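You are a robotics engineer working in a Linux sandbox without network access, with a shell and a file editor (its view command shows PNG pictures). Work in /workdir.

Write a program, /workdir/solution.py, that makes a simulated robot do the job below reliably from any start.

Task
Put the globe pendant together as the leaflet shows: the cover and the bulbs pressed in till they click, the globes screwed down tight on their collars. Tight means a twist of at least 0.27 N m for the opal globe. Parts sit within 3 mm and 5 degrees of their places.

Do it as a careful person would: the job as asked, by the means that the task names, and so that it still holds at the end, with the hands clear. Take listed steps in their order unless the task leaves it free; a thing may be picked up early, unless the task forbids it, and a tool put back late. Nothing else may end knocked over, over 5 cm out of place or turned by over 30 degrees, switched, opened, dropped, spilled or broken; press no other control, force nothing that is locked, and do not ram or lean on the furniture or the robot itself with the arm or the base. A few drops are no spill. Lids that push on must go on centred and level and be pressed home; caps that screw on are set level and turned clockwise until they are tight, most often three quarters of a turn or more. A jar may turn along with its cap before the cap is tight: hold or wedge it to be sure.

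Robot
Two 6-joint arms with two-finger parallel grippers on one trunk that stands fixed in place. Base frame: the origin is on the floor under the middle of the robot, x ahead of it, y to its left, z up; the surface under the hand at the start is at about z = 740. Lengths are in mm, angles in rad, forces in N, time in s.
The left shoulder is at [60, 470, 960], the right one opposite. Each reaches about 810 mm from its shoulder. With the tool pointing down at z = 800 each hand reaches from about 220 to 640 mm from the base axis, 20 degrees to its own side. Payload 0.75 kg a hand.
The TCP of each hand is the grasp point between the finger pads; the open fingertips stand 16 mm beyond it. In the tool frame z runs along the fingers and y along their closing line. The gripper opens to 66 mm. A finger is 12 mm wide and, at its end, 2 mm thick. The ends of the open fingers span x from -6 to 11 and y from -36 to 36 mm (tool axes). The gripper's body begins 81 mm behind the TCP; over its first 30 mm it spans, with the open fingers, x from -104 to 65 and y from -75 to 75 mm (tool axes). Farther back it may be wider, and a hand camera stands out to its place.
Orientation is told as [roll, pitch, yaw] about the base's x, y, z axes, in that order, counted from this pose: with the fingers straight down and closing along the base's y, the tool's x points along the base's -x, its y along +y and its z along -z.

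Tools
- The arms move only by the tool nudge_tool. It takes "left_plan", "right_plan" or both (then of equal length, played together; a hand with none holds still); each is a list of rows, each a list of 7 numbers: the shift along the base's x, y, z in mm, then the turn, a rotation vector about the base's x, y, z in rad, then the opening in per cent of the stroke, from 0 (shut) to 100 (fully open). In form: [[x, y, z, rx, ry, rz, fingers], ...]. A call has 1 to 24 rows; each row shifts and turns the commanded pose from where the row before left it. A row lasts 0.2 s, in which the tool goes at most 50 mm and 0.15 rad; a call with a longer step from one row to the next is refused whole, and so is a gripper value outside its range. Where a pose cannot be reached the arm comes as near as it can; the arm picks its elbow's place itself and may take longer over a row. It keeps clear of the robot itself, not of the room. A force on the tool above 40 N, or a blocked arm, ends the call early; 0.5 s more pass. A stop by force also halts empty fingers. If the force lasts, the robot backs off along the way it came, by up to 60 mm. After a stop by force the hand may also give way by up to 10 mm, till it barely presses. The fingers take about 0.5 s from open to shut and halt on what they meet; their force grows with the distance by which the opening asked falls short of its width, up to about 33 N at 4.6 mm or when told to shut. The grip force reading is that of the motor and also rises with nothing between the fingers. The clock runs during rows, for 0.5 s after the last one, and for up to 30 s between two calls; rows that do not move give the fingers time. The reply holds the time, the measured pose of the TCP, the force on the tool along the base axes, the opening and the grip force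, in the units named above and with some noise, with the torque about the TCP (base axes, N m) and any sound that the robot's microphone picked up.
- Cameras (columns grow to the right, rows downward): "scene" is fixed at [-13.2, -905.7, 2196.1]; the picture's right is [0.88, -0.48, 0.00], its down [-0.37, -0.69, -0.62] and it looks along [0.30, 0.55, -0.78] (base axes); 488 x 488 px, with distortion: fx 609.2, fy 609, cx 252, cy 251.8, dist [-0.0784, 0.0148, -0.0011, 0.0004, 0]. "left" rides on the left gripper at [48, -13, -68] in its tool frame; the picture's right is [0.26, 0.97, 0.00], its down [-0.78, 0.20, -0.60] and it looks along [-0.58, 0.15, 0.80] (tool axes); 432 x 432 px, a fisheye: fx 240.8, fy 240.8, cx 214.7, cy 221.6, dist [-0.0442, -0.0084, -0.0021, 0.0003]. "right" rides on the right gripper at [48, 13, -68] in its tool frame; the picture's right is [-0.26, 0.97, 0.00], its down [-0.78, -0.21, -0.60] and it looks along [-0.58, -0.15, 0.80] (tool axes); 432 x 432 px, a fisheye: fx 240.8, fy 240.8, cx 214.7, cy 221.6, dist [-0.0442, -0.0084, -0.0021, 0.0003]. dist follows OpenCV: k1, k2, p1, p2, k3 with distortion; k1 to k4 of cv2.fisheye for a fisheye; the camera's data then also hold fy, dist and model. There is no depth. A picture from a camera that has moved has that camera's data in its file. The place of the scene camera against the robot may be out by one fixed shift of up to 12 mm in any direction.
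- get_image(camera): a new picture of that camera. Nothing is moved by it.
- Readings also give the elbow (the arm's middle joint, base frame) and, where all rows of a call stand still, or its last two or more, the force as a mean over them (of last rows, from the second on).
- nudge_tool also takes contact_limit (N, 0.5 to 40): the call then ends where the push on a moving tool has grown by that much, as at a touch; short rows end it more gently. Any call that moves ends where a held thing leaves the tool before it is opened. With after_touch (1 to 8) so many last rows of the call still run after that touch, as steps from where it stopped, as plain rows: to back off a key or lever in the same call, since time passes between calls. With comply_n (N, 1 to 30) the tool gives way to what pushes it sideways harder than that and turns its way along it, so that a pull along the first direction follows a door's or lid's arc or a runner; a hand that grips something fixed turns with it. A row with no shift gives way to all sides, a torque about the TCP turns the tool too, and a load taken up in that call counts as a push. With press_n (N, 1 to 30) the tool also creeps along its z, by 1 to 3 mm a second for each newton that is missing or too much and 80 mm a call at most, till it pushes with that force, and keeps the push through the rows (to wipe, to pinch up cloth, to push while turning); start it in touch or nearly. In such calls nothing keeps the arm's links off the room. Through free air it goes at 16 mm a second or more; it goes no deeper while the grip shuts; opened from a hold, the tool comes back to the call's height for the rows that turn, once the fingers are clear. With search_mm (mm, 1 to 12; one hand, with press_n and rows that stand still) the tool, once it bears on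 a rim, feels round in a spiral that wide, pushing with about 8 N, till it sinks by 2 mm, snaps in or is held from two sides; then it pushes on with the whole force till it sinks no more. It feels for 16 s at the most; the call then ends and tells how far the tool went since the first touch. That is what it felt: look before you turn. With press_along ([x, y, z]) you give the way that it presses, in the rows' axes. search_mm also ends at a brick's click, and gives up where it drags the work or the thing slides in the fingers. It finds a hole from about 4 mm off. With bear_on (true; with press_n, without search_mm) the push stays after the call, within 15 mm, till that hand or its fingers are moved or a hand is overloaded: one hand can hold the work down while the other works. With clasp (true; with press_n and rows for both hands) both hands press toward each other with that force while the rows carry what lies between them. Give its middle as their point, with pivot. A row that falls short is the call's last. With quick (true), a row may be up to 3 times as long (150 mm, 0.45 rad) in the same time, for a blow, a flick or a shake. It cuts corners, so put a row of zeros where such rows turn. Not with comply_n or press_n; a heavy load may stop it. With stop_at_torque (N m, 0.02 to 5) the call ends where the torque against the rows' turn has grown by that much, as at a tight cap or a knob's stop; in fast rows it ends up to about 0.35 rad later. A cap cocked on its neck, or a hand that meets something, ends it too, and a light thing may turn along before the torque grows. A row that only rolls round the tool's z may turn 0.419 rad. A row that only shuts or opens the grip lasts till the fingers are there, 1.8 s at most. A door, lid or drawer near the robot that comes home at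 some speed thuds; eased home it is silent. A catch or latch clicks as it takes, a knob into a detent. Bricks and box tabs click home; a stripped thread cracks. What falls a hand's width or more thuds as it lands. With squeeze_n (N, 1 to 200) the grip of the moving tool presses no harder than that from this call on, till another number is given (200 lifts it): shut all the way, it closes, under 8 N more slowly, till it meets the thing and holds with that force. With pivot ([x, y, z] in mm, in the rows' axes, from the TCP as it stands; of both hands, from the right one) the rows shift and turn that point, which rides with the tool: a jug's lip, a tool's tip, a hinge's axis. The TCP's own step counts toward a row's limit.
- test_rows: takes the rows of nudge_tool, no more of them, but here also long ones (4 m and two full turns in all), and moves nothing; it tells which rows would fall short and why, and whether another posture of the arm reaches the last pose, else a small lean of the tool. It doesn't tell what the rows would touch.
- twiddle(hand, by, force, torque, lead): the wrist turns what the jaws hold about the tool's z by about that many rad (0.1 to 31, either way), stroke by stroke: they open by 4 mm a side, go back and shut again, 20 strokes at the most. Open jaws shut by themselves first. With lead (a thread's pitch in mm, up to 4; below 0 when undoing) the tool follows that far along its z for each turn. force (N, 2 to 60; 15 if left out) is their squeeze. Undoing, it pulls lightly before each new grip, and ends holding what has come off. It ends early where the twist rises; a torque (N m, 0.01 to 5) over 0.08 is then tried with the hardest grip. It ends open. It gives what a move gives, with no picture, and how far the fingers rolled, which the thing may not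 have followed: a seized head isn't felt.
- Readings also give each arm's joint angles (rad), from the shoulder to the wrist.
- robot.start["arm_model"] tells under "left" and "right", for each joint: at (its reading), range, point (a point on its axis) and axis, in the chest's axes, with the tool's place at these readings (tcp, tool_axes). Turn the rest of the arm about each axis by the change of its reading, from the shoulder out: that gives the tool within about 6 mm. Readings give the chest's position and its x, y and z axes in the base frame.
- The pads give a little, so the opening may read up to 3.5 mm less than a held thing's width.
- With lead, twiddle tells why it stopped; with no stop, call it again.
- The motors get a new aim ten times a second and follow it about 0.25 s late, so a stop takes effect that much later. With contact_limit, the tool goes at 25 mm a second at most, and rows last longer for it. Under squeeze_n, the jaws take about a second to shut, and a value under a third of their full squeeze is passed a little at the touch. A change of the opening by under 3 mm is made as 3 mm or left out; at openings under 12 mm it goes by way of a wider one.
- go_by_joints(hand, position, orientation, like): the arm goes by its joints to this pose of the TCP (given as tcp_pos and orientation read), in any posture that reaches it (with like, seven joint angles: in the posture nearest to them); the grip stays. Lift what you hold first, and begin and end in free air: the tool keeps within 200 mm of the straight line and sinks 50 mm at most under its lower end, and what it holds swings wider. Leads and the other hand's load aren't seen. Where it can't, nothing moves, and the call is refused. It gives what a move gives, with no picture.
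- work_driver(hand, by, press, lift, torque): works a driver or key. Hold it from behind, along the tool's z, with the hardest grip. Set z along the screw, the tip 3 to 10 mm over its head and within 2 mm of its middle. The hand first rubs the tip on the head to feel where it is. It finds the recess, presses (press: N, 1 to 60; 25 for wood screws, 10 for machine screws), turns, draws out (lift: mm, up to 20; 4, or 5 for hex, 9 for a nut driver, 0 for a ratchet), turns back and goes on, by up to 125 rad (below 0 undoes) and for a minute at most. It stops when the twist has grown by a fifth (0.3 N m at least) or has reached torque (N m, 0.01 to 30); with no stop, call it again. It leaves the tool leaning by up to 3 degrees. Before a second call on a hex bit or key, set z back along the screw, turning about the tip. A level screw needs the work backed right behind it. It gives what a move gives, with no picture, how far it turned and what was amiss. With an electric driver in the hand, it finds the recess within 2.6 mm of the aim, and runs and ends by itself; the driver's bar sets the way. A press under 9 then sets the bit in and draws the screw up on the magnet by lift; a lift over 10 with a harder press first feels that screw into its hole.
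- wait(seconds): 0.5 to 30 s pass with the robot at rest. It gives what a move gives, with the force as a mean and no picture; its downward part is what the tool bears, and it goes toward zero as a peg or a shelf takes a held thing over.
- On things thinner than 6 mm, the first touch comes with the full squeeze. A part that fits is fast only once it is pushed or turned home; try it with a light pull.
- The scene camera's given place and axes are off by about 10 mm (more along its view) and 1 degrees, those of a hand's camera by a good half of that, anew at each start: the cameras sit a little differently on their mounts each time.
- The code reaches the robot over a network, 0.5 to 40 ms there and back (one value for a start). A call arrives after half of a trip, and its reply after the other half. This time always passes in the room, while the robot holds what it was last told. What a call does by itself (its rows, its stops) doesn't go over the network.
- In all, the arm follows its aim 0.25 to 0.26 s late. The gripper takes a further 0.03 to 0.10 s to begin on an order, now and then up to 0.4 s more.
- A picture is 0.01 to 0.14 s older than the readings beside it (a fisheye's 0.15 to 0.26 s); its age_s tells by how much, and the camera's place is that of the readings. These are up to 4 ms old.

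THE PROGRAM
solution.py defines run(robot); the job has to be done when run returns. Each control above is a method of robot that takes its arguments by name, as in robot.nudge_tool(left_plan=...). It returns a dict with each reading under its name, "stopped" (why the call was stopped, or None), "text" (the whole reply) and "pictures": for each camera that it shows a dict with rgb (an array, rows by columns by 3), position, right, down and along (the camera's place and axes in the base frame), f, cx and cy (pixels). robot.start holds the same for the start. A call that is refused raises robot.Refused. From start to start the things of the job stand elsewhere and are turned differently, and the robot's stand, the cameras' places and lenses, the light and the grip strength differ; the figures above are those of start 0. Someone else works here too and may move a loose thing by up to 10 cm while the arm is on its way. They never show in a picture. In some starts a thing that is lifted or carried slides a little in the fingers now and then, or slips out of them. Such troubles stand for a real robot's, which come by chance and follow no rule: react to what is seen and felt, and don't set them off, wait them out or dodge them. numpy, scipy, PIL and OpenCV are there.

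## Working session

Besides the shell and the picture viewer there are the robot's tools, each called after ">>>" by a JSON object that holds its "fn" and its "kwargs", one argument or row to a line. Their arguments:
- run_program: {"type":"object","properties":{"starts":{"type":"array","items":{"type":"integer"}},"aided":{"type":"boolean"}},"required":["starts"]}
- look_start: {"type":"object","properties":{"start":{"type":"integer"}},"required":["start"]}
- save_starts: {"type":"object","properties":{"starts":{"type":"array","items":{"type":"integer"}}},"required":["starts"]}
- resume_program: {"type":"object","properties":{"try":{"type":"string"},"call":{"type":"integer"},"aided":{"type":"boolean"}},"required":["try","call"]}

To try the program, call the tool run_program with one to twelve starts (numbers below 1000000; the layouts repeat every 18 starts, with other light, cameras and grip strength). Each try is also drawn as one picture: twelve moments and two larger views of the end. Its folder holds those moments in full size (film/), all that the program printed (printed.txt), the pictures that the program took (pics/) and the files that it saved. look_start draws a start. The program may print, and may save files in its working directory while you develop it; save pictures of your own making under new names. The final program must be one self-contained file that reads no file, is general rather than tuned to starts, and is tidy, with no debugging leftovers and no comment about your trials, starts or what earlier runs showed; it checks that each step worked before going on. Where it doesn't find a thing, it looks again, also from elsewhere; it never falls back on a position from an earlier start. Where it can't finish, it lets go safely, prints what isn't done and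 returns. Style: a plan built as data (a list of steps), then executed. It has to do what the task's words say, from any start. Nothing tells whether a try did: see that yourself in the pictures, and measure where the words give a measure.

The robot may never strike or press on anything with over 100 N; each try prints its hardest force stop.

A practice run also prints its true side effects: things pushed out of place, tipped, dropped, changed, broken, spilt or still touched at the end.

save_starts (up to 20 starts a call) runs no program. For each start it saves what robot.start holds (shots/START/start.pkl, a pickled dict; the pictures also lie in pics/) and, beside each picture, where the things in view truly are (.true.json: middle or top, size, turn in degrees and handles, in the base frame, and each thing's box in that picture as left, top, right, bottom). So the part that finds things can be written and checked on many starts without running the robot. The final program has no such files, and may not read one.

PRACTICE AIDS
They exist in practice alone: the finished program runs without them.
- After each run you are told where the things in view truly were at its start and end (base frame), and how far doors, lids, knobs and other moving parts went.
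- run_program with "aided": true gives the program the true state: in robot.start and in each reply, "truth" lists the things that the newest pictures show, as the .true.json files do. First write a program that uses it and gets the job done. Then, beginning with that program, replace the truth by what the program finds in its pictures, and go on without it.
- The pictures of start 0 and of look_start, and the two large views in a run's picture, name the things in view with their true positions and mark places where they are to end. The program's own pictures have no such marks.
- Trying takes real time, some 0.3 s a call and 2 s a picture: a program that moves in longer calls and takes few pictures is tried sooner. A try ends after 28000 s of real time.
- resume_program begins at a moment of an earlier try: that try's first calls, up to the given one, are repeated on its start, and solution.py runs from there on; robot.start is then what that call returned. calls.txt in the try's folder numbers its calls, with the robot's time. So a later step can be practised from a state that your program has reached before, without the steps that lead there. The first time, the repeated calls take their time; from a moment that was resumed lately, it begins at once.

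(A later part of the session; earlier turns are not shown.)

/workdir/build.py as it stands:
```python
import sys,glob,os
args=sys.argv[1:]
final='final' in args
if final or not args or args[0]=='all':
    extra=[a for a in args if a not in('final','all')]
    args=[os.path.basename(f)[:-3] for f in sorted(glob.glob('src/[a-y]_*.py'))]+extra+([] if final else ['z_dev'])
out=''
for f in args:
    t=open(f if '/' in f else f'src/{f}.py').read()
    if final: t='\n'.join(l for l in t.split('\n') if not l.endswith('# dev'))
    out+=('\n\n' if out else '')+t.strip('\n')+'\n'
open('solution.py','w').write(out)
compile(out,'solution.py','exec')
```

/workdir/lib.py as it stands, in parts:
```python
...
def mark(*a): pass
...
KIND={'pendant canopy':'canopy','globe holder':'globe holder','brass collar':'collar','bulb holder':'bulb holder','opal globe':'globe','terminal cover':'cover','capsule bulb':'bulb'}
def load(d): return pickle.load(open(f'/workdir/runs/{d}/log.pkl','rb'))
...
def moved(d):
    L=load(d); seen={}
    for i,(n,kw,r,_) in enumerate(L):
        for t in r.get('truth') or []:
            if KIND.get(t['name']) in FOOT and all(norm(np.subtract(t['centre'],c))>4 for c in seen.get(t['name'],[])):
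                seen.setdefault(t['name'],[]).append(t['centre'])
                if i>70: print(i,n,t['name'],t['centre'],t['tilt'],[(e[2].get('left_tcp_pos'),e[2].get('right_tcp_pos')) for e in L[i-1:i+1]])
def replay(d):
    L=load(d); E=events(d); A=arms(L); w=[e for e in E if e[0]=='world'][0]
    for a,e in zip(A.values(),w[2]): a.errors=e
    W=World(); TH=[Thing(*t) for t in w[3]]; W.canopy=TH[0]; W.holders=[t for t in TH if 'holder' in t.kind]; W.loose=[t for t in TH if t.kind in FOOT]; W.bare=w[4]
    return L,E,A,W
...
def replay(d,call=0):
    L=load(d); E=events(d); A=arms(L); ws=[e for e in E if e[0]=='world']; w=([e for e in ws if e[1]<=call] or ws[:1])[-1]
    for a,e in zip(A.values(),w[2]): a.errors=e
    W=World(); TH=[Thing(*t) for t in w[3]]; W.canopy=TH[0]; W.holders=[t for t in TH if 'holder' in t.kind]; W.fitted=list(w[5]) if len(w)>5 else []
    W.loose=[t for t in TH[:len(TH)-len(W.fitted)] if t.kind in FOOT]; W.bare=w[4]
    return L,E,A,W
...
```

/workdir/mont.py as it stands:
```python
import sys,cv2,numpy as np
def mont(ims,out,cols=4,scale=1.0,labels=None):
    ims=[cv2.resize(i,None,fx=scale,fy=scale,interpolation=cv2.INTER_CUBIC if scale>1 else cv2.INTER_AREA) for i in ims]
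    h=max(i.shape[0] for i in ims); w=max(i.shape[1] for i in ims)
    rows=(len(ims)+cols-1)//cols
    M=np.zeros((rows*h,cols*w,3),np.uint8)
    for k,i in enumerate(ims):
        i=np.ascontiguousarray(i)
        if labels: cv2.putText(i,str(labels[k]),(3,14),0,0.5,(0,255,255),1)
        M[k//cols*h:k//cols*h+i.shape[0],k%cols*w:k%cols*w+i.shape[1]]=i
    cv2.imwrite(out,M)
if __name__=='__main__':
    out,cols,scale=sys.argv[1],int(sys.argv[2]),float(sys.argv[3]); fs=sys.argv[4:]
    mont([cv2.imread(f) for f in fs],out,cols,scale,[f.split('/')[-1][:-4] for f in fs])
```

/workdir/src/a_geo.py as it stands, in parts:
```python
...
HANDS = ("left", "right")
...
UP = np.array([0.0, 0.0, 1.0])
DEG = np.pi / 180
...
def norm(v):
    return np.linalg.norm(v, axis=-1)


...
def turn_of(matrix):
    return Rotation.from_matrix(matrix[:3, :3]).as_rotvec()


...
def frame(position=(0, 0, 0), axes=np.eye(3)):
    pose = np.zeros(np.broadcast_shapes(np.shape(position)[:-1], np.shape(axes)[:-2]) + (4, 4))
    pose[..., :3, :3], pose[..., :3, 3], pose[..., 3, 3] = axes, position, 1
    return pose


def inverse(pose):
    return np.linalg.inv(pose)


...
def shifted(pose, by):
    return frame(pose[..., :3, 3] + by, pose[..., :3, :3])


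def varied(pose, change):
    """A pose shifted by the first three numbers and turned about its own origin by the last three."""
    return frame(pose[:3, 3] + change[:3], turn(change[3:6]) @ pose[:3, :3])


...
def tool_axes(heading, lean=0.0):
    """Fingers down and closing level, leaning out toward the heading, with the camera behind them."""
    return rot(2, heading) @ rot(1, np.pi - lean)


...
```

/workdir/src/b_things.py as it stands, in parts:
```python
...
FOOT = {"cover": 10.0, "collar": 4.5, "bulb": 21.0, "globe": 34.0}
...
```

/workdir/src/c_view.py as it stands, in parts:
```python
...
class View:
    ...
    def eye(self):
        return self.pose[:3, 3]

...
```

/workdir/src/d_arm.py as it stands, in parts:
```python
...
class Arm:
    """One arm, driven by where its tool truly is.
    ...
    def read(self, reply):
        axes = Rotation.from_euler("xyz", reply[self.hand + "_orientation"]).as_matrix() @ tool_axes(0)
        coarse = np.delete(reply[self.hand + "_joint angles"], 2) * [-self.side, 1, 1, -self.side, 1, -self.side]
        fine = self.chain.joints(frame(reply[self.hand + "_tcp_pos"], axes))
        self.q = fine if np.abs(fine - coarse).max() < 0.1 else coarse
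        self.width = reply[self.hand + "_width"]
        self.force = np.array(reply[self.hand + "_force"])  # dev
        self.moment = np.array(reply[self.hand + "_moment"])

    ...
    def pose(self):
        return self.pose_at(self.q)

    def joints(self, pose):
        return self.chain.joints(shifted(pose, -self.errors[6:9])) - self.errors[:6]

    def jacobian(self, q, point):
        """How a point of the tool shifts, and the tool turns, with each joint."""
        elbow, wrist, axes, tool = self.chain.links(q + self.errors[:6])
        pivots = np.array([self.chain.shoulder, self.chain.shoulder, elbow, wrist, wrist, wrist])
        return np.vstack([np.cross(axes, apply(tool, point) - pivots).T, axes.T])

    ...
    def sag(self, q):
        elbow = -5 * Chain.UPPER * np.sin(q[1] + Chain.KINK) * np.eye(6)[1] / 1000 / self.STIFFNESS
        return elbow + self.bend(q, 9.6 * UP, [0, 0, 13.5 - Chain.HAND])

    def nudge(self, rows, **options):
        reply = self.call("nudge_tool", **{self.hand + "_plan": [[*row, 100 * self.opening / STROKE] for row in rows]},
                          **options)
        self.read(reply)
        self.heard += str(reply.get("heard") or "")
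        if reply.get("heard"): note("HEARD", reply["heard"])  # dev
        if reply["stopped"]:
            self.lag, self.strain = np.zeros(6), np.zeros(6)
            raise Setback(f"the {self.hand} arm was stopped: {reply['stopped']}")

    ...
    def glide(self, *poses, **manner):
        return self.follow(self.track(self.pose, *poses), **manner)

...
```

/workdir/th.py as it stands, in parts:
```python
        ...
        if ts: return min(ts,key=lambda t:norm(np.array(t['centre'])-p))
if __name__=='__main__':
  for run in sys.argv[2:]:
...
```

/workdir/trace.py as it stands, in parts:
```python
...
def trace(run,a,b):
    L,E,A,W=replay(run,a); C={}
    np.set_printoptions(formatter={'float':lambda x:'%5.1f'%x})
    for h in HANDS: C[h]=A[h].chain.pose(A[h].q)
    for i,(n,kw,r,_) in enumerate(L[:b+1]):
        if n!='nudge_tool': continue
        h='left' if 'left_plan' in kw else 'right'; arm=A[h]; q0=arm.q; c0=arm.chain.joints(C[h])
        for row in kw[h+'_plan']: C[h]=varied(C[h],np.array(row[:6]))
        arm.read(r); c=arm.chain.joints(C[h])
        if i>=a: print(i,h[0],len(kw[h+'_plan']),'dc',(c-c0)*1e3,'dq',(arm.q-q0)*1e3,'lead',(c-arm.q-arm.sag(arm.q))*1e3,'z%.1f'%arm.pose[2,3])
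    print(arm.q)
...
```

```bash
cd /workdir; cat > trace2.py <<'E'
from lib import *
def trace(run,a,b):
    L,E,A,W=replay(run,a); C={}
    np.set_printoptions(formatter={'float':lambda x:'%5.1f'%x})
    for h in HANDS: C[h]=A[h].chain.pose(A[h].q); A[h].errors[:]=0
    ref=None
    for i,(n,kw,r,_) in enumerate(L[:b+1]):
        if n!='nudge_tool': continue
        h='left' if 'left_plan' in kw else 'right'; arm=A[h]; q0=arm.q; c0=arm.chain.joints(C[h])
        for row in kw[h+'_plan']: C[h]=varied(C[h],np.array(row[:6]))
        arm.read(r); c=arm.chain.joints(C[h])
        J=arm.jacobian(arm.q,[0,0,0]); tau=-(J[:3].T@np.array(r[h+'_force'])/1000+J[3:].T@np.array(r[h+'_moment']))
        lead=tau/arm.STIFFNESS
        cmd=arm.chain.pose(arm.q+arm.sag(arm.q)+lead)
        off=np.r_[(cmd-C[h])[:3,3],1e3*turn_of(cmd@inverse(C[h]))]
        if i>=a:
            if ref is None: ref=off
            print(i,h[0],len(kw[h+'_plan']),'dc',(c-c0)*1e3,'dq',(arm.q-q0)*1e3,'lead',lead*1e3,'off',off-ref)
    print(arm.q)
if __name__=='__main__': trace(sys.argv[1],int(sys.argv[2]),int(sys.argv[3]))
E
python3 trace2.py 016_start3 292 311;python3 trace2.py 016_start14 360 378
```

```text
292 r 3 dc [ -0.6  54.4 -51.1   7.5  -8.9 -19.4] dq [ -0.2  56.4 -54.4   8.9  -1.9 -17.8] lead [ -0.9  -5.3 -14.0  -0.1 -67.3   1.2] off [  0.0   0.0   0.0   0.0   0.0   0.0]
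293 r 1 dc [ -0.5   1.4   9.1  -0.2 -10.5   0.2] dq [ -0.2   2.5  -2.1   1.9  -5.5  -1.2] lead [  4.0   1.4  -2.9   1.6 -23.9   5.9] off [ -9.0  -3.2  -9.7 -34.0  44.5  -1.2]
294 r 1 dc [ -0.8  -3.6  18.7  -0.3 -15.2   0.3] dq [  0.3  -0.2   9.0  -1.0 -11.8  -0.7] lead [ 11.8   4.6   5.1   2.5  13.5   1.6] off [-18.1  -4.1 -17.0 -66.9  76.8   9.9]
295 r 1 dc [ -0.8  -3.7  19.1  -0.3 -15.4   0.3] dq [ -0.6  -0.3  24.0   1.3 -18.8  -0.5] lead [ -4.6   4.2   5.8   0.4  18.7   3.7] off [-12.3 -13.2 -21.3 -74.0  84.4  -7.9]
296 r 1 dc [ -0.7   0.7  -2.5   0.4   1.7  -0.9] dq [  0.4  -0.6   9.1   0.8  -8.5   0.2] lead [ -5.9  -1.0  -2.7   0.2 -12.0   4.7] off [ -6.9  -8.3 -14.8 -43.0  52.4  -8.0]
297 r 1 dc [ -1.1   1.0  -8.8   0.9   7.7  -2.0] dq [  0.1  -0.3  -3.8   0.8   6.0  -1.5] lead [  1.1  -5.5 -11.9   0.4 -50.0   1.0] off [ -4.5   1.5  -5.6 -10.2  15.4   5.2]
298 r 1 dc [ -1.3   2.4  -9.8   1.0   7.3  -2.2] dq [ -1.2   2.4 -14.4   1.1   8.9  -3.0] lead [-15.6  -6.4 -13.7  -1.7 -57.8   2.0] off [  4.8  -5.3  -1.8  -3.1   3.3 -10.5]
299 r 1 dc [ -0.6  -0.5   6.4   0.0  -5.9  -0.2] dq [ -1.6   0.7  -3.4   0.8   2.6  -2.0] lead [-20.4   2.9  -1.0  -2.0 -16.8   1.7] off [ -0.1 -15.0 -14.5 -45.8  49.5 -17.2]
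300 r 1 dc [  4.6  -0.7   8.8  -2.6  -7.8   6.1] dq [  0.3  -1.1   2.8  -1.3  -7.6   2.1] lead [ -6.7   3.6   3.7  -0.6   8.4   0.1] off [ -7.5 -12.9 -16.4 -62.0  68.2  -4.6]
301 r 1 dc [  0.6  -3.7  15.9  -0.8 -12.1   1.7] dq [  0.1  -1.0  18.7  -0.4 -15.7   5.5] lead [  0.9   5.0   6.9  -0.3  22.2  -0.2] off [-13.3 -11.8 -22.3 -74.1  84.7  -1.7]
302 r 1 dc [  0.5  -3.0  -1.0  -0.0   4.0   0.2] dq [ -0.2  -0.5   3.8   2.8  -0.6  -1.7] lead [  5.1   4.2   6.8   0.4  24.7  -0.7] off [-15.9 -10.3 -25.1 -75.3  89.7   3.6]
303 r 1 dc [  0.0   0.0  -6.9   0.3   6.8  -0.5] dq [  0.7  -0.6   1.8  -0.4  -1.2   0.9] lead [  0.8  -2.8  -3.3  -0.0  -7.8  -0.6] off [ -8.3  -6.4 -16.1 -41.9  53.0   1.0]
304 r 1 dc [ -0.5   0.7  -8.1   0.6   7.4  -1.2] dq [  0.2   1.4  -3.6  -1.7   9.3   1.1] lead [ -7.6  -3.9  -5.2  -2.2 -15.4  -3.2] off [ -4.1 -10.4 -16.4 -43.0  47.4  -5.2]
305 r 1 dc [ -0.3   5.0 -16.5   0.6  11.4  -1.2] dq [  0.6   1.2 -18.6  -0.1  14.4  -0.0] lead [ 16.3  -4.6 -12.0   1.7 -54.0   0.7] off [ -9.4   8.0  -6.6  -5.2  15.6  16.5]
306 r 1 dc [ -4.7   1.2   0.3   2.2  -1.8  -5.4] dq [ -0.8   0.1  -1.3   0.4   1.1  -5.6] lead [  5.0  -7.3 -13.5   0.5 -54.3  -0.1] off [ -5.2   4.3  -3.0  -5.3   9.4  10.3]
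307 r 1 dc [  0.0   5.0   7.0  -0.5 -12.0   0.9] dq [ -1.4  -0.2   0.5  -0.1  -7.4  -1.1] lead [  5.9   3.0  -2.2   2.1 -24.1   5.1] off [-10.5  -0.8 -11.6 -33.1  44.3   4.6]
308 r 1 dc [  0.0   5.3   6.6  -0.5 -11.8   0.9] dq [ -0.9   7.3  -1.8   2.8  -9.7  -3.1] lead [  4.9   8.3   6.9   1.1  12.7   0.0] off [-15.4  -6.9 -20.0 -66.3  77.9   8.4]
309 r 1 dc [  0.0   5.6   6.1  -0.5 -11.6   0.9] dq [  0.0  -2.5  10.7  -1.3 -18.1   1.1] lead [  0.8  19.8  15.5   0.9  26.9  -0.3] off [-17.0 -12.2 -27.9 -83.4  95.3   3.8]
310 r 1 dc [  0.0   5.9   5.7  -0.6 -11.5   0.9] dq [  0.3   0.4   1.5  -1.4  -8.8   2.1] lead [ 15.5  19.2  11.6   2.6   6.0  -1.7] off [-19.3  -0.8 -19.4 -61.2  72.0  19.6]
311 r 2 dc [ -0.0 -14.6 -13.9   0.9  28.5  -1.6] dq [  0.2   3.9 -13.4  -0.1  30.6  -0.3] lead [ -8.6  -4.2 -13.3  -0.9 -62.8   1.3] off [  4.3  -1.0  -0.6   1.5  -1.1  -3.3]
[  0.7   0.9   0.8  -0.0   1.0   0.1]
360 r 2 dc [  7.1  25.9 -11.0 -25.6  -2.6  20.7] dq [  7.7  23.6  -5.5 -18.8 -10.3  16.0] lead [  5.1   0.6  -7.0  -0.3 -31.6  -8.1] off [  0.0   0.0   0.0   0.0   0.0   0.0]
361 r 1 dc [ -0.4   5.0   3.7   0.7  -8.7  -1.0] dq [ -0.4   5.4   1.3   1.1  -8.6  -1.3] lead [  4.5   1.9  -5.0   0.3 -26.1  -2.6] off [ -0.7  -0.5  -1.5   1.1   7.7  -5.3]
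362 r 1 dc [ -0.1   3.3   6.8   0.5 -10.1  -0.7] dq [  0.8   8.1  -2.2  -8.0  -2.3   8.8] lead [ -0.1   0.3  -8.4  -0.3 -31.5  -2.3] off [  3.2  -2.5   1.2   0.4   0.5 -13.5]
363 r 1 dc [  0.7   2.2   7.0  -0.3  -9.3   0.7] dq [  1.6   3.0  -2.8  -1.1  -2.2   2.3] lead [ 12.0   3.8  -0.9   0.3 -12.5  -5.5] off [ -3.3   3.6  -3.5  -9.6  26.5   1.7]
364 r 1 dc [ -0.4  -0.7  10.6   0.7  -9.9  -1.1] dq [ -0.7  -0.4   8.0   3.4 -11.5  -3.5] lead [ -8.1   7.2   6.5  -1.0  10.7   0.7] off [ -3.9  -9.4 -10.0 -16.9  56.0 -21.9]
365 r 1 dc [ -0.3  -2.6   8.2   0.5  -5.6  -0.7] dq [  0.0  -0.7   4.6   0.2  -3.9  -0.2] lead [ -6.9   4.1   4.0  -0.0   5.6   6.1] off [ -1.9  -7.7  -6.6  -9.8  47.4 -25.8]
366 r 1 dc [ -0.3  -2.5   4.8   0.3  -2.2  -0.6] dq [ -0.0   0.6   8.1  -0.4  -3.7   0.0] lead [ -3.9   4.2   6.4  -0.7  15.1  -2.9] off [ -5.6  -7.0 -11.6 -20.9  61.3 -14.6]
367 r 1 dc [ -0.2  -1.1  -5.4  -0.1   6.5   0.0] dq [ -0.1  -0.6   1.4   0.1  -0.8  -0.1] lead [  1.6  -0.9  -4.3   0.6 -12.0   1.5] off [ -0.0  -1.5  -3.7  -3.2  22.3 -14.3]
368 r 1 dc [ -0.1  -0.5  -6.4  -0.2   6.9   0.1] dq [  0.3   0.4  -2.9  -1.1   6.5   1.2] lead [ -1.1  -2.5  -9.0   0.3 -28.4   2.1] off [  3.4  -1.9  -0.8   2.8   4.5 -17.8]
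369 r 1 dc [ -0.3   0.5  -8.3  -0.0   7.7  -0.2] dq [ -0.1   1.0  -8.7   2.7  11.0  -2.2] lead [  8.1  -1.0  -5.8   0.4 -18.8  -2.7] off [ -1.6   2.8  -4.4  -3.8  20.5  -3.4]
370 r 1 dc [ -4.9   0.4  -5.2   4.3   5.0  -7.6] dq [  0.1  -0.3  -1.2  -0.1   1.5  -3.2] lead [-11.8  -3.1  -8.8  -0.2 -26.7   4.7] off [  3.5  -5.7  -1.8   1.6   8.5 -26.6]
371 r 1 dc [ -0.9   0.9  -4.4   0.7   3.5  -1.3] dq [ -2.4  -0.7  -1.4   1.6   4.1  -3.3] lead [ -5.5  -4.6  -9.1   0.5 -26.1   3.6] off [  1.6  -3.0  -1.1   1.2   9.3 -19.6]
372 r 1 dc [  4.7   2.4  -5.3  -4.4   2.8   7.6] dq [  0.4   0.7  -8.5  -3.7   4.7   7.0] lead [  9.9  -1.8  -8.6   0.4 -28.5  -4.8] off [ -0.1   3.6  -0.6  -1.6   5.8  -1.1]
373 r 1 dc [  1.0   1.6   4.5  -0.6  -6.1   1.3] dq [  0.2   0.1  -0.2  -0.2   0.1   0.3] lead [  6.4   1.5  -3.1   0.3 -17.2   0.1] off [ -2.2   0.2  -4.0  -6.1  25.7  -8.3]
374 r 1 dc [  0.9   1.6   4.6  -0.5  -6.2   1.1] dq [ -0.1   1.2  -0.7   1.4  -7.5  -1.1] lead [ 24.1   4.9   4.6   2.3   8.6   1.0] off [-10.7   8.4  -9.4 -13.3  54.9   8.6]
375 r 1 dc [  0.0   6.6   4.6   0.4 -11.3  -0.5] dq [ -0.2   2.7   5.1   1.7 -13.7  -1.6] lead [ -3.2   6.4   5.5  -0.8   8.8  -3.1] off [ -4.4  -7.2  -8.2 -16.5  49.9 -13.9]
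376 r 1 dc [  0.0   6.8   4.4   0.5 -11.2  -0.6] dq [  0.5   3.6   3.1  -3.3  -8.9   3.1] lead [  2.6   6.9   5.7   0.2   8.2   1.2] off [ -5.3  -3.8  -6.3 -14.2  48.6 -13.2]
377 r 1 dc [  0.0   7.0   4.2   0.5 -11.1  -0.6] dq [ -0.3   1.2   1.5   1.9 -10.7  -1.7] lead [  7.7  13.2   7.8   0.9   4.7   2.0] off [ -5.7  -0.6  -6.2 -11.6  46.5  -9.2]
378 r 1 dc [  0.0   7.2   3.9   0.5 -11.1  -0.6] dq [  0.5   1.0   2.8  -2.3 -13.0   2.5] lead [  3.0  21.8  12.9   0.7  10.4   2.4] off [ -6.5  -4.0  -9.6 -16.0  55.8 -15.0]
[  0.4   0.6   1.4   0.0   0.6  -0.1]
```

```bash
cd /workdir && ls -lt exp | head -5; cat $(ls -t exp/*.py | head -1); ls runs | tail -20
```

```text
total 40
-rw-r--r-- 1 agent agent 1289 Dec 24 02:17 s4.py
-rw-r--r-- 1 agent agent  645 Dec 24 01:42 s3.py
-rw-r--r-- 1 agent agent 1327 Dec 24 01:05 s2.py
-rw-r--r-- 1 agent agent  518 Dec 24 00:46 s1.py
def run(robot):
    a=Arm(robot,'right'); l=Arm(robot,'left')
    l.glide(shifted(l.pose,[0,250,0]))
    for rep in range(2):
      for x,y,h,ln in ((530,-60,40,30),(560,-200,10,15),(540,60,60,45),(400,-300,-20,20),(600,-100,0,50)):
        T=frame([x,y,930],tool_axes(h*DEG,ln*DEG))
        for s in range(4):
            a.glide(shifted(T,70*UP)); a.glide(shifted(T,16*UP),speed=80); n=len(REC.log)
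            if s==0:
                a.settle(shifted(T,10*UP),across=1,height=2); a.glide(shifted(T,4*UP),speed=50); a.settle(shifted(T,2*UP),across=.4)
            else:
                side=unit(np.cross(UP,T[:3,3]-a.chain.shoulder)); last=0
                for k in range(14):
                    m=a.miss(T)[:3]
                    if norm(m[:2])<.5 and m[2]>-3.5: break
                    row=np.r_[m[:2]*(1 if s!=3 else .7),np.clip(m[2]+2,-3.5,0)]
                    if s>=2:
                        t=m@side
                        if abs(t)>.4 and np.sign(t)!=a.lag[0]:
                            row+=side*(np.sign(t)-a.lag[0])*.8*.0025*norm((T[:3,3]-200*T[:3,2]-a.chain.shoulder)[:2]); a.lag[0]=np.sign(t)
                    a.nudge([[*row,0,0,0]])
            m=a.miss(T); n=len(REC.log)-n
            a.nudge([[0,0,-2.5,0,0,0]]*2)
            mark('s%d'%s,n,m,a.miss(T))
009_start10
009_start12
009_start6
009_start8
010_start13
010_start2
010_start3
011_start13
012_start14
012_start17
012_start2
012_start3
013_start3
014_start3
015_start2
015_start3
016_start14
016_start17
016_start2
016_start3
```

```bash
cd /workdir && python3 - <<'E'
from lib import *
for s in (2,3,14,17):
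  L=load(f'016_start{s}')
  for i,(n,kw,r,_) in enumerate(L):
    if r.get('stopped'):
        h='left' if 'left_plan' in kw else 'right'
        print(s,[l for l in r['text'].split('\n') if 'touch' in l])
        for j in (i-4,i-1,i,i+1):
            if j>=len(L): continue
            r=L[j][2]
            if 'clock' in r:
                t=min([t for t in r['truth'] if KIND.get(t['name']) in FOOT],key=lambda t:norm(np.subtract(t['centre'],r[h+'_tcp_pos'])))
                print('  ',j,r[h+'_tcp_pos'],r[h+'_orientation'],r[h+'_force'],r[h+'_width'],r['clock'],r.get('heard'),t['name'][-6:],t['centre'],t['tilt'],t['yaw'])
E
awk '($1>=259 && $1<=293)' runs/016_start2/notes.txt | grep -v "^    "; awk '($1>=405 && $1<=427) || $1>489' runs/016_start14/notes.txt | grep -v "^    "| cut -c1-150;  awk '($1>=413 && $1<=436) || $1>498' runs/016_start17/notes.txt | grep -v "^    " | cut -c1-150
```

```text
2 []
   287 [332.1, 101.7, 772.1] [0.071, -0.47, 0.757] [2.1, 6.3, -6.0] 38.5 356.9 None collar [327.0, 106.0, 751.0] 3 -58.0
   291 [429.0, 47.6, 907.5] [0.094, -0.517, 0.653] [-0.3, -1.5, -2.9] 0.0 361.7 None  globe [408.0, 93.0, 772.0] 0 -38.0
   292 [429.1, 47.6, 907.6] [0.093, -0.519, 0.653] [0.2, 1.2, 0.7] 11.9 362.6 None  globe [408.0, 93.0, 772.0] 0 -38.0
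2 ['the right tool went since the first touch: [-0.8, -0.5, -6.7]']
   441 [549.9, -7.1, 889.1] [0.087, -0.567, 0.597] [-4.8, -4.0, 1.7] 38.8 563.1 None collar [550.0, 1.0, 872.0] 179 -31.0
   444 [552.5, -5.7, 885.7] [0.091, -0.581, 0.595] [-4.8, -5.2, 12.3] 39.2 565.3 None collar [552.0, 1.0, 869.0] 171 -31.0
   445 [551.9, -6.5, 879.0] [0.094, -0.593, 0.595] [2.6, 1.7, 3.3] 38.8 570.0 None collar [551.0, 1.0, 863.0] 164 -32.0
   446 [550.1, -8.3, 889.0] [0.094, -0.567, 0.586] [5.9, 6.0, -7.5] 38.8 571.1 None collar [549.0, -1.0, 872.0] 163 -33.0
2 ['the right tool went since the first touch: [-2.3, -0.5, -6.7]']
   710 [527.6, -96.8, 873.9] [0.093, -0.49, 0.084] [1.4, 1.4, 2.9] 12.9 883.8 None e bulb [527.0, -90.0, 854.0] 2 -104.0
   713 [529.4, -95.8, 871.6] [0.094, -0.503, 0.091] [-3.5, -3.1, 13.0] 12.9 886.0 None e bulb [528.0, -89.0, 852.0] 4 -103.0
   714 [527.5, -97.2, 865.0] [0.098, -0.538, 0.096] [-3.9, -3.2, 3.5] 12.9 892.8 None e bulb [527.0, -89.0, 845.0] 3 -102.0
3 ['the left tool went since the first touch: [-1.6, 0.5, -12.9]']
   129 [538.0, 117.6, 789.7] [-0.054, -0.806, 0.049] [-2.4, 3.2, 0.2] 44.7 181.5 None  cover [550.0, 114.0, 783.0] 1 89.0
   132 [539.0, 117.4, 785.2] [-0.063, -0.815, 0.061] [-8.2, 6.2, 5.9] 44.7 183.6 None  cover [551.0, 114.0, 779.0] 0 90.0
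   133 [537.1, 119.4, 771.0] [-0.061, -0.881, 0.063] [-2.7, 1.2, 3.3] 44.7 189.8 None  cover [550.0, 114.0, 767.0] 1 89.0
   134 [536.0, 119.5, 791.5] [-0.061, -0.81, 0.051] [0.6, -0.3, -5.5] 44.7 191.1 None  cover [547.0, 116.0, 786.0] 6 89.0
3 ['the right tool went since the first touch: [-4.6, -4.2, -17.5]']
   332 [541.1, -37.8, 853.2] [-0.012, -0.417, 0.665] [-3.5, -3.1, 0.8] 38.9 437.4 None collar [543.0, -34.0, 840.0] 1 4.0
   335 [544.5, -34.8, 849.5] [-0.009, -0.44, 0.665] [0.6, 1.5, 10.2] 38.9 439.5 None collar [547.0, -31.0, 837.0] 1 4.0
   336 [539.5, -39.1, 832.0] [-0.005, -0.457, 0.672] [-4.4, -3.3, 2.1] 38.9 447.1 None collar [542.0, -35.0, 820.0] 1 4.0
   337 [540.0, -38.1, 861.8] [-0.016, -0.412, 0.674] [-10.8, -9.2, -0.1] 38.9 448.4 None collar [542.0, -34.0, 849.0] 2 4.0
14 ['the right tool went since the first touch: [-2.9, -0.7, -7.3]']
   400 [620.2, -259.7, 873.5] [-0.005, -0.548, 0.429] [1.1, 0.5, 2.9] 13.2 454.3 None e bulb [623.0, -263.0, 855.0] 1 -87.0
   403 [622.0, -258.9, 870.5] [-0.003, -0.569, 0.426] [-3.4, -1.7, 12.7] 13.2 456.4 None e bulb [624.0, -262.0, 852.0] 4 -89.0
   404 [618.7, -259.2, 863.5] [-0.018, -0.595, 0.445] [-2.2, -1.0, 4.5] 13.2 461.1 None e bulb [622.0, -263.0, 845.0] 2 -88.0
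   405 [618.8, -260.4, 878.8] [-0.002, -0.533, 0.424] [1.0, 0.3, -3.3] 13.2 462.2 None e bulb [621.0, -264.0, 860.0] 5 -88.0
17 ['the right tool went since the first touch: [-1.2, -0.8, -6.2]']
   408 [511.5, -206.7, 874.8] [0.021, -0.44, 0.436] [-4.0, -1.8, 3.0] 13.1 486.8 None e bulb [515.0, -201.0, 854.0] 1 -89.0
   411 [514.9, -205.2, 871.6] [0.023, -0.456, 0.435] [-2.7, -1.8, 9.6] 13.1 489.0 None e bulb [517.0, -200.0, 851.0] 5 -88.0
   412 [514.0, -206.0, 865.2] [0.025, -0.47, 0.434] [-1.3, -0.9, 4.8] 13.1 492.8 None e bulb [516.0, -201.0, 845.0] 5 -88.0
   413 [511.7, -206.3, 883.3] [0.021, -0.425, 0.433] [-0.3, -0.2, -3.9] 13.1 493.9 None e bulb [514.0, -201.0, 863.0] 2 -90.0
259 canopy [-0.4 -0.   0.1] [ 0.1 -0.4 -0.1] 0.69 0.20
259 CHECK collar 1 [-0.   0.3 -0.6] tilt 0.41 0.84 1.00 TRUE [-0.9  4.6 -1.2] y-4 t0
259 STEP set collar 3 on
259 PICK right collar [332.5 113.9 744.5] cost 1.65 lean 30->30 open 58.00
264 spot collar [0.1 1.3 0. ] 0.75 1.00 1.00
268 spot collar [-0.6 -0.2 -0.1] 0.75 1.00 1.00
287 gripped 38.50 [-1.1 -3.6 -3.5] TRUE [-2.   3.   0.6] y-58 t0
291 held [-0.3 -0.   0.7] [-0.3 -0.5  0.1] 0.92 70 70 w 38.50
292 SETBACK the right arm was stopped: stopped in row 6 (right hand): the held thing left the tool; the commanded pose is now the measured one
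405 SETBACK the right arm was stopped: stopped in row 2 (right hand): it sank and bears again, or is held from two sides; the commanded pose is now th
411 held [ 0.6  0.2 -1. ] [-0.4  0.7 -1.3] 0.69 54 58 w 13.20
413    lower [ 1.1 -1.  -7. ] [1.  0.8 2.3]
414    lower [ 1.2 -0.7 -6.1] [1.2 0.4 2.6]
415    lower [ 1.3 -0.7 -4.7] [0.5 0.2 3. ]
416    lower [ 1.7  0.3 -3.1] [-0.8  0.6  2.9]
417    lower [ 2.1  0.4 -2.1] [0.3 0.3 3.7]
418    lower [ 2.2  0.4 -1.9] [0.4 0.4 6.6]
419    lower [ 2.3  0.6 -1.8] [-0.9  1.1 10.2]
420    lower [ 2.2  0.7 -1.7] [-0.9  1.4 11.9]
426 spot bulb [-7.7  2.9  0.3] 0.22 0.80 0.35
426 SETBACK things round a bulb have moved
490 SURVEY 
490 STEP press bulb 1 in
494 spot bulb [ 0.  -3.2 -0.5] 0.46 0.88 0.73
497 spot bulb [ 0.6 -0.7 -0.8] 0.39 0.88 0.61
497 inspect bulb [ 304.9 -572.2  746.8] t93 y90 0.35779202 TRUE [-0.9  2.2  1.2] y92 t91
503 spot bulb [-1.   1.6 -0.1] 0.62 0.88 0.98
506 spot bulb [ 0.6  0.  -0.2] 0.53 0.94 0.81
506 inspect bulb [ 304.3 -570.8  746.1] t92 y92 0.94974685 TRUE [-0.3  0.8  1.9] y92 t91
511 spot bulb [ 0.1 -0.9 -0.2] 0.49 0.84 0.79
514 spot bulb [ 0.2 -0.1  0.2] 0.45 0.84 0.71
514 inspect bulb [ 304.4 -571.   746.1] t92 y92 1.5775936 TRUE [-0.4  1.   1.9] y92 t91
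520 spot bulb [-0.7  0.9 -0. ] 0.54 0.80 0.88
523 spot bulb [ 0.  -0.2  0.6] 0.62 0.88 0.98
523 inspect bulb [ 533.4 -423.3  761. ] t2 y19 0.21681088 TRUE [-1.4  2.3  0. ] y-162 t0
529 spot bulb [-1.  -0.3 -0. ] 0.46 0.80 0.75
532 spot bulb [0.2 0.3 0.8] 0.51 0.88 0.80
532 inspect bulb [ 533.  -422.8  761. ] t2 y19 0.61906767 TRUE [-1.   1.8  0. ] y-162 t0
537 spot bulb [ 1.8 -1.   0.1] 0.43 0.80 0.70
540 spot bulb [-0.1  0.1  0.6] 0.30 0.88 0.48
540 inspect bulb [ 533.4 -422.6  761. ] t0 y17 0.91980946 TRUE [-1.4  1.6  0. ] y-162 t0
545 spot bulb [1.  1.  0.1] 0.49 0.80 0.80
548 spot bulb [-0.3 -0.1  0.6] 0.54 0.88 0.84
548 inspect bulb [ 533.6 -422.4  761. ] t1 y18 1.8181446 TRUE [-1.6  1.4  0. ] y-162 t0
548 PICK right bulb [ 533.6 -422.4  761. ] cost 0.94 lean 30->30 open 31.00
553 spot bulb [-0.9  0.7 -0.1] 0.62 0.80 1.00
557 spot bulb [0.4 0.2 0.1] 0.55 0.80 0.90
565 gripped 13.00 [-0.3  0.1  0.8] TRUE [-1.   0.6  0. ] y-162 t1
569 held [-0.1 -0.1 -0.5] [-1.1  0.3 -0.3] 0.64 51 54 w 13.00
572 held [-1.3 -0.2  0.6] [  6.1 -47.7   0.8] 0.60 34 36 w 13.00
572 canopy [-0.2 -0.2  0.3] [-0.3 -0.6 -0.1] 0.72 0.51
572 SETBACK the bulb has shifted too far in the fingers
413 SETBACK the right arm was stopped: stopped in row 2 (right hand): it sank and bears again, or is held from two sides; the commanded pose is now th
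419 held [ 0.6  0.  -0.4] [-0.8  1.1 -2.8] 0.67 45 58 w 13.10
421    lower [ 0.5 -0.2 -7.8] [2.1 0.5 3.4]
422    lower [ 1.2 -0.1 -6.5] [1.7 0.4 2.3]
423    lower [ 2.1 -0.1 -5.3] [-0.6 -0.5  2.4]
424    lower [ 2.  -0.4 -3.9] [0.8 0.5 2.4]
425    lower [ 2.4 -0.  -2.8] [-1.   0.4  3.1]
426    lower [ 2.4  0.1 -2.2] [ 0.  -0.8  2.2]
427    lower [ 2.4  0.  -1.8] [-0.3  0.2  5.2]
428    lower [ 2.4  0.2 -1.7] [-0.8  1.   8.9]
429    lower [ 2.4  0.2 -1.6] [ 1.4  1.5 10.1]
435 spot bulb [ 2.2  0.7 -0.1] 0.05 0.80 0.07
435 SETBACK things round a bulb have moved
499 SURVEY 
499 STEP press bulb 1 in
503 spot bulb [ 0.9 -0.2 -0.3] 0.51 0.84 0.81
506 spot bulb [-0.1 -0.  -0.6] 0.54 0.84 0.86
506 inspect bulb [ 354.7 -509.7  746.1] t91 y91 0.74327356 TRUE [-2.7  0.7  1.9] y90 t91
512 spot bulb [-0.2  0.1 -0.1] 0.45 0.84 0.71
515 spot bulb [ 0.3  0.4 -0.1] 0.43 0.80 0.70
515 inspect bulb [ 354.7 -509.3  745.9] t91 y91 1.2937064 TRUE [-2.7  0.3  2.1] y90 t91
515 PICK right bulb [ 354.7 -509.3  745.9] cost 3.14 lean -40->51 open 26.00
521 spot bulb [ 0.5 -0.7 -0.2] 0.61 0.88 0.95
525 spot bulb [ 0.2 -0.3 -0.5] 0.63 0.84 1.00
543 gripped 12.90 [1.2 2.  0.2] TRUE [-4.5 -0.7  2.8] y90 t91
547 held [ 0.7 -0.1  0.6] [-64.8  -4.4 -58.1] 0.78 42 69 w 12.90
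550 held [ 0.   0.1 -0.3] [ 0.6 -0.   0.4] 0.47 41 42 w 13.10
550 canopy [ 0.7 -0.2 -0.4] [-0.1 -0.  -0.1] 0.68 0.20
550 SETBACK the bulb has shifted too far in the fingers
```

```bash
cd /workdir && sed -n 80,130p lib.py; cat th.py; python3 trace.py 016_start2 269 287 | cut -c1-170; python3 - <<'E'
from lib import *
L=load('016_start2')
for j in range(269,288):
    r=L[j][2]; h='right'
    if 'clock' in r: print(j,np.sum(L[j][1].get(h+'_plan',[[0]*3]),0)[:3],r[h+'_tcp_pos'],r[h+'_orientation'],r[h+'_force'],r[h+'_width'],[l for l in r['text'].split('\n') if 'short' in l or 'reach' in l])
for s,js in ((14,(564,567,570)),(17,(542,545,548))):
  L=load(f'016_start{s}')
  for j in js:
    r=L[j][2]
    print(s,j,r[h+'_tcp_pos'],r[h+'_orientation'],min([t for t in r['truth'] if KIND.get(t['name']) in FOOT],key=lambda t:norm(np.subtract(t['centre'],r[h+'_tcp_pos']))))
E
```

```text
    for a,e in zip(A.values(),w[2]): a.errors=e
    W=World(); TH=[Thing(*t) for t in w[3]]; W.canopy=TH[0]; W.holders=[t for t in TH if 'holder' in t.kind]; W.fitted=list(w[5]) if len(w)>5 else []
    W.loose=[t for t in TH[:len(TH)-len(W.fitted)] if t.kind in FOOT]; W.bare=w[4]
    return L,E,A,W
def at(run,c):
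    L,E,A,W=replay(run,c); v=views(L,A,[c-1])[0]
    cs=[e for e in E if e[0]=='canopy' and e[1]<=c-1]
    if cs:
        e=cs[-1]; v.things=[Thing(*t) for t in e[4]]; v.canopy=e[3]
    hs=[e for e in E if e[0]=='held' and e[1]==c-1]
    if hs: v.held=Thing(hs[0][2],hs[0][3]); v.newheld=hs[0][4]
    return v,W
def grid(ims,n):
    ims=ims+[ims[0]*0]*(-len(ims)%n); cv2.imwrite('v/a.png',np.vstack([np.hstack(ims[i:i+n]) for i in range(0,len(ims),n)]))
from lib import *
def tr(L,c,kind,p):
    for e in L[:c+1][::-1][:4]:
        ts=[t for t in e[2].get('truth') or [] if KIND.get(t['name'])==kind and norm(np.array(t['centre'])-p)<25]
        if ts: return min(ts,key=lambda t:norm(np.array(t['centre'])-p))
if __name__=='__main__':
  for run in sys.argv[2:]:
    L,E,A,W=replay(run)
    for e in E:
        if e[0]=='held' and e[2]==sys.argv[1]:
            v=views(L,A,[e[1]])[0]; a,b=v.arm.pose@e[3],v.arm.pose@e[4]; t=tr(L,e[1],e[2],b[:3,3])
            if t: print(run,e[1]+1,'prior',t['centre']-a[:3,3],'t%.0f'%(tilt(a)/DEG),'fit',t['centre']-b[:3,3],'t%.0f y%.0f'%(tilt(b)/DEG,bearing(b[:,0])/DEG),'true t',t['tilt'],t['yaw'])
269 r 1 dc [  0.8  -1.3  15.6  -4.8 -13.8   6.3] dq [  1.0   1.5   7.2  -8.2 -11.5   9.9] lead [  7.2  35.6   0.5 -17.9   6.3  23.5] z783.6
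270 r 1 dc [  0.6  -0.3  13.7  -4.6 -13.0   5.9] dq [ -0.1   0.3  16.1  -2.6 -12.2   4.3] lead [  7.9  34.8  -1.9 -19.9   5.5  25.1] z778.7
271 r 2 dc [  2.1  32.1 -35.4  -8.8   6.9   1.7] dq [  0.3  27.2 -13.6  -3.3  -1.3  -0.7] lead [  9.6  39.8 -23.7 -25.5  13.6  27.5] z766.4
272 r 1 dc [  0.5   9.1  -5.7  -1.5  -3.3   2.1] dq [  0.6  12.0 -10.4  -6.3  -5.5   6.4] lead [  9.5  37.0 -19.0 -20.7  15.9  23.2] z763.1
273 r 1 dc [  0.5   3.3   5.6  -3.4  -8.6   4.5] dq [  3.9   2.8  -3.4 -11.0   1.7  12.3] lead [  6.1  37.6 -10.0 -13.1   5.6  15.4] z762.7
274 r 1 dc [ -5.0   1.4   8.1   0.9 -10.2  -3.8] dq [ -0.5   2.2   0.0   3.0 -11.6  -2.4] lead [  1.5  36.8  -2.0 -15.2   7.1  13.9] z762.2
275 r 1 dc [ -1.8  -3.6  16.9  -3.2 -13.3   2.7] dq [ -2.2   2.0  13.6   0.6 -12.1  -2.0] lead [  1.9  31.0   1.2 -19.0   5.9  18.6] z757.1
276 r 1 dc [ -0.8  -5.6   3.9   1.2   1.4  -1.9] dq [  0.7  -0.4   1.7  -5.0  -1.7   0.4] lead [  0.5  25.9   3.4 -12.8   9.1  16.3] z757.0
277 r 1 dc [ -0.7  -5.4   3.5   1.3   1.6  -1.9] dq [  0.1  -2.9   7.3  -2.5  -7.9  -5.4] lead [ -0.3  23.3  -0.3  -9.0  18.6  19.8] z757.0
278 r 1 dc [ -0.9  -4.5   1.8   1.7   2.5  -2.6] dq [ -0.0  -1.2   1.4   1.9   1.5  -1.5] lead [ -1.2  20.0   0.1  -9.2  19.6  18.7] z757.1
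279 r 1 dc [ -1.0  -3.2  -1.0   2.3   3.9  -3.3] dq [ -0.5  -2.3   3.2   2.2   1.8  -1.0] lead [ -1.7  19.0  -4.1  -9.0  21.7  16.4] z757.2
280 r 1 dc [ -0.8  -0.7  -6.1   2.9   6.4  -3.9] dq [ -0.6  -0.0  -2.9   7.4  10.0  -4.6] lead [ -1.9  18.3  -7.2 -13.5  18.1  17.1] z757.1
281 r 1 dc [ -0.7   1.9 -11.5   3.7   9.2  -4.9] dq [ -0.4  -0.7  -1.6   1.2   9.9   2.5] lead [ -2.2  21.0 -17.1 -11.0  17.3   9.8] z757.3
282 r 1 dc [  0.1   5.2 -18.1   4.0  12.6  -4.8] dq [ -3.7   0.3 -21.0   8.5  19.8 -11.7] lead [  1.6  26.0 -14.0 -15.4  10.1  16.6] z762.7
283 r 1 dc [  6.9   6.7  -2.9  -6.7  -2.3  12.0] dq [  1.0  -0.3  -1.6  -7.1  -0.8  11.4] lead [  7.5  33.0 -15.4 -15.1   8.6  17.2] z763.7
284 r 1 dc [  3.1   5.7   1.3  -4.7  -6.2   7.5] dq [  4.6   1.9  -0.9  -5.7  -1.8   8.7] lead [  6.0  36.9 -13.2 -14.1   4.2  16.0] z763.1
285 r 1 dc [  0.0   4.4   3.7  -2.7  -7.8   3.3] dq [ -0.5   1.9  -0.6  -1.4 -15.2   2.5] lead [  6.5  39.3  -8.8 -15.4  11.6  16.8] z763.5
286 r 1 dc [  0.0   0.0   0.0   0.0   0.0   0.0] dq [  0.3   0.3   1.7  -2.0  -4.8   0.1] lead [  6.2  39.0 -10.6 -13.3  16.4  16.7] z763.2
287 r 3 dc [ -7.0 -69.2  25.9  28.3  52.8 -33.5] dq [ -4.6 -31.1  21.6  28.8  57.5 -36.3] lead [  3.9   0.8  -6.3 -13.8  11.5  19.5] z769.6
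[  1.2   0.9   1.1  -0.2   0.6   0.5]
269 [-1.2 -1.7 -3.5] [335.2, 111.6, 786.1] [0.099, -0.515, 0.738] [1.1, 2.9, 1.9] 57.7 []
270 [-1.  -1.6 -3.5] [334.0, 109.0, 781.2] [0.098, -0.511, 0.738] [1.7, 4.0, 1.6] 57.7 []
271 [ 1.4  3.7 -8.2] [333.9, 108.5, 768.9] [0.089, -0.501, 0.745] [-4.2, -10.6, 1.7] 57.7 []
272 [-0.   0.7 -3.5] [334.8, 110.3, 765.6] [0.089, -0.506, 0.744] [-4.4, -11.2, 3.7] 57.7 []
273 [-0.6 -0.7 -3.3] [333.8, 111.2, 765.1] [0.085, -0.508, 0.744] [-1.3, -5.1, 3.5] 57.7 []
274 [ 2.1 -2.1 -2.9] [334.0, 112.8, 764.7] [0.092, -0.515, 0.743] [0.7, 2.6, 2.3] 57.7 []
275 [ 0.  -2.5 -2.5] [333.8, 110.0, 759.6] [0.091, -0.511, 0.745] [1.3, 3.9, 4.4] 57.7 []
276 [ 0.2 -0.6  2. ] [333.8, 109.9, 759.5] [0.087, -0.513, 0.75] [2.8, 9.0, 4.6] 57.7 []
277 [ 0.2 -0.5  2. ] [333.6, 109.6, 759.5] [0.084, -0.517, 0.759] [4.6, 12.9, 1.8] 57.7 []
278 [ 0.4 -0.3  2. ] [333.3, 109.2, 759.6] [0.084, -0.515, 0.759] [4.4, 11.4, -1.6] 57.7 []
279 [ 0.6 -0.   2. ] [333.1, 108.3, 759.7] [0.084, -0.512, 0.758] [2.4, 4.9, -1.6] 57.7 []
280 [0.7 0.6 2. ] [332.7, 107.5, 759.7] [0.084, -0.504, 0.756] [-1.8, -1.9, -1.9] 57.7 []
281 [1.  1.3 2. ] [332.7, 106.3, 759.8] [0.082, -0.497, 0.752] [-2.2, -3.4, -0.6] 57.7 []
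282 [0.9 2.2 2. ] [335.8, 108.2, 765.2] [0.082, -0.497, 0.751] [-3.9, -7.4, -0.5] 57.7 []
283 [-3.4  1.8 -2.9] [336.2, 108.9, 766.2] [0.083, -0.501, 0.745] [-3.3, -9.6, 1.7] 57.7 []
284 [-1.7  0.4 -3.5] [334.2, 110.2, 765.6] [0.083, -0.503, 0.745] [-2.8, -7.8, 3.1] 57.7 []
285 [-0.3 -0.5 -3.4] [335.1, 112.5, 766.0] [0.091, -0.515, 0.742] [1.5, 2.2, 3.2] 57.7 []
286 [0. 0. 0.] [335.1, 112.8, 765.7] [0.091, -0.518, 0.744] [1.4, 3.4, 4.5] 38.5 []
287 [ 0.9 -5.9 29.7] [332.1, 101.7, 772.1] [0.071, -0.47, 0.757] [2.1, 6.3, -6.0] 38.5 []
14 564 [531.8, -422.3, 776.5] [0.056, -0.506, 2.237] {'name': 'capsule bulb', 'centre': [532.0, -421.0, 761.0], 'size': [15.0, 15.0, 42.0], 'yaw': -162.0, 'tilt': 1, 'foot_top_z': [740.0, 782.0]}
14 567 [554.1, -447.4, 860.6] [0.035, -0.489, 2.233] {'name': 'capsule bulb', 'centre': [554.0, -446.0, 845.0], 'size': [15.0, 15.0, 42.0], 'yaw': -162.0, 'tilt': 1, 'foot_top_z': [824.0, 866.0]}
14 570 [590.5, -273.9, 938.4] [-0.014, -0.525, 0.454] {'name': 'capsule bulb', 'centre': [593.0, -277.0, 920.0], 'size': [15.0, 15.0, 42.0], 'yaw': 94.0, 'tilt': 2, 'foot_top_z': [898.0, 941.0]}
17 542 [370.3, -509.4, 755.6] [0.03, 0.71, 0.002] {'name': 'capsule bulb', 'centre': [351.0, -511.0, 748.0], 'size': [15.0, 15.0, 42.0], 'yaw': 90.0, 'tilt': 91, 'foot_top_z': [739.0, 756.0]}
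17 545 [404.4, -507.4, 838.8] [0.04, 0.7, 0.019] {'name': 'capsule bulb', 'centre': [385.0, -509.0, 831.0], 'size': [15.0, 15.0, 42.0], 'yaw': 91.0, 'tilt': 90, 'foot_top_z': [823.0, 839.0]}
17 548 [473.8, -207.7, 935.3] [0.019, -0.866, -0.078] {'name': 'capsule bulb', 'centre': [478.0, -200.0, 919.0], 'size': [15.0, 15.0, 42.0], 'yaw': 84.0, 'tilt': 1, 'foot_top_z': [897.0, 940.0]}
```

```bash
cd /workdir && cat exp/s3.py; cat > exp/s5.py <<'E'
def run(robot):
    a=Arm(robot,'right'); l=Arm(robot,'left')
    l.glide(shifted(l.pose,[0,250,0]))
    T=frame([540,-60,930],tool_axes(40*DEG,30*DEG))
    a.glide(shifted(T,70*UP)); a.glide(shifted(T,16*UP),speed=80)
    def go(row,tag):
        a.nudge([list(row)]); mark(tag)
        for _ in range(3): a.read(robot.wait(seconds=0.5))
    go([0]*6,'0')
    for dz in [-3]*6+[3]*8+[-3]*8: go([0,0,dz,0,0,0],'z%d'%dz)
    for j,ds in ((4,[3]*4+[-3]*6+[8]*3+[-15,15]),(2,[4]*4+[-4]*6+[15,-15]),(1,[4]*3+[-4]*8+[15,15]),(0,[2]*4+[-2]*5)):
        for d in ds:
            p,q=a.chain.pose(a.q),a.chain.pose(a.q+np.eye(6)[j]*d/1000)
            go([*(q-p)[:3,3],*turn_of(q@inverse(p))],'j%d %d'%(j,d))
E
python3 build.py all exp/s5.py
```

```text
def run(robot):
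    a=Arm(robot,'right'); rng=np.random.default_rng(0); n=0; T0=a.pose; seen=set()
    while n<700:
        T=frame([rng.uniform(170,520),rng.uniform(-650,200),rng.choice([750,770,800,860,950])],tool_axes(rng.uniform(-2.5,3.5),rng.uniform(-50,60)*DEG))
        if n==0: T=frame([256,-82,755],tool_axes(-44*DEG,50*DEG))
        q=a.joints(T)
        if not a.chain.within(q): continue
        P=a.chain.pose(np.linspace(a.q,q,5)); P[1:4,2,3]=np.maximum(P[1:4,2,3],950)
        r=robot.test_rows(right_plan=[[*(c-b)[:3,3],*turn_of(c@inverse(b)),100] for b,c in zip(P,P[1:])]); n+=1
        mark('t',T,q,r)
        if n<3: print(r)
```

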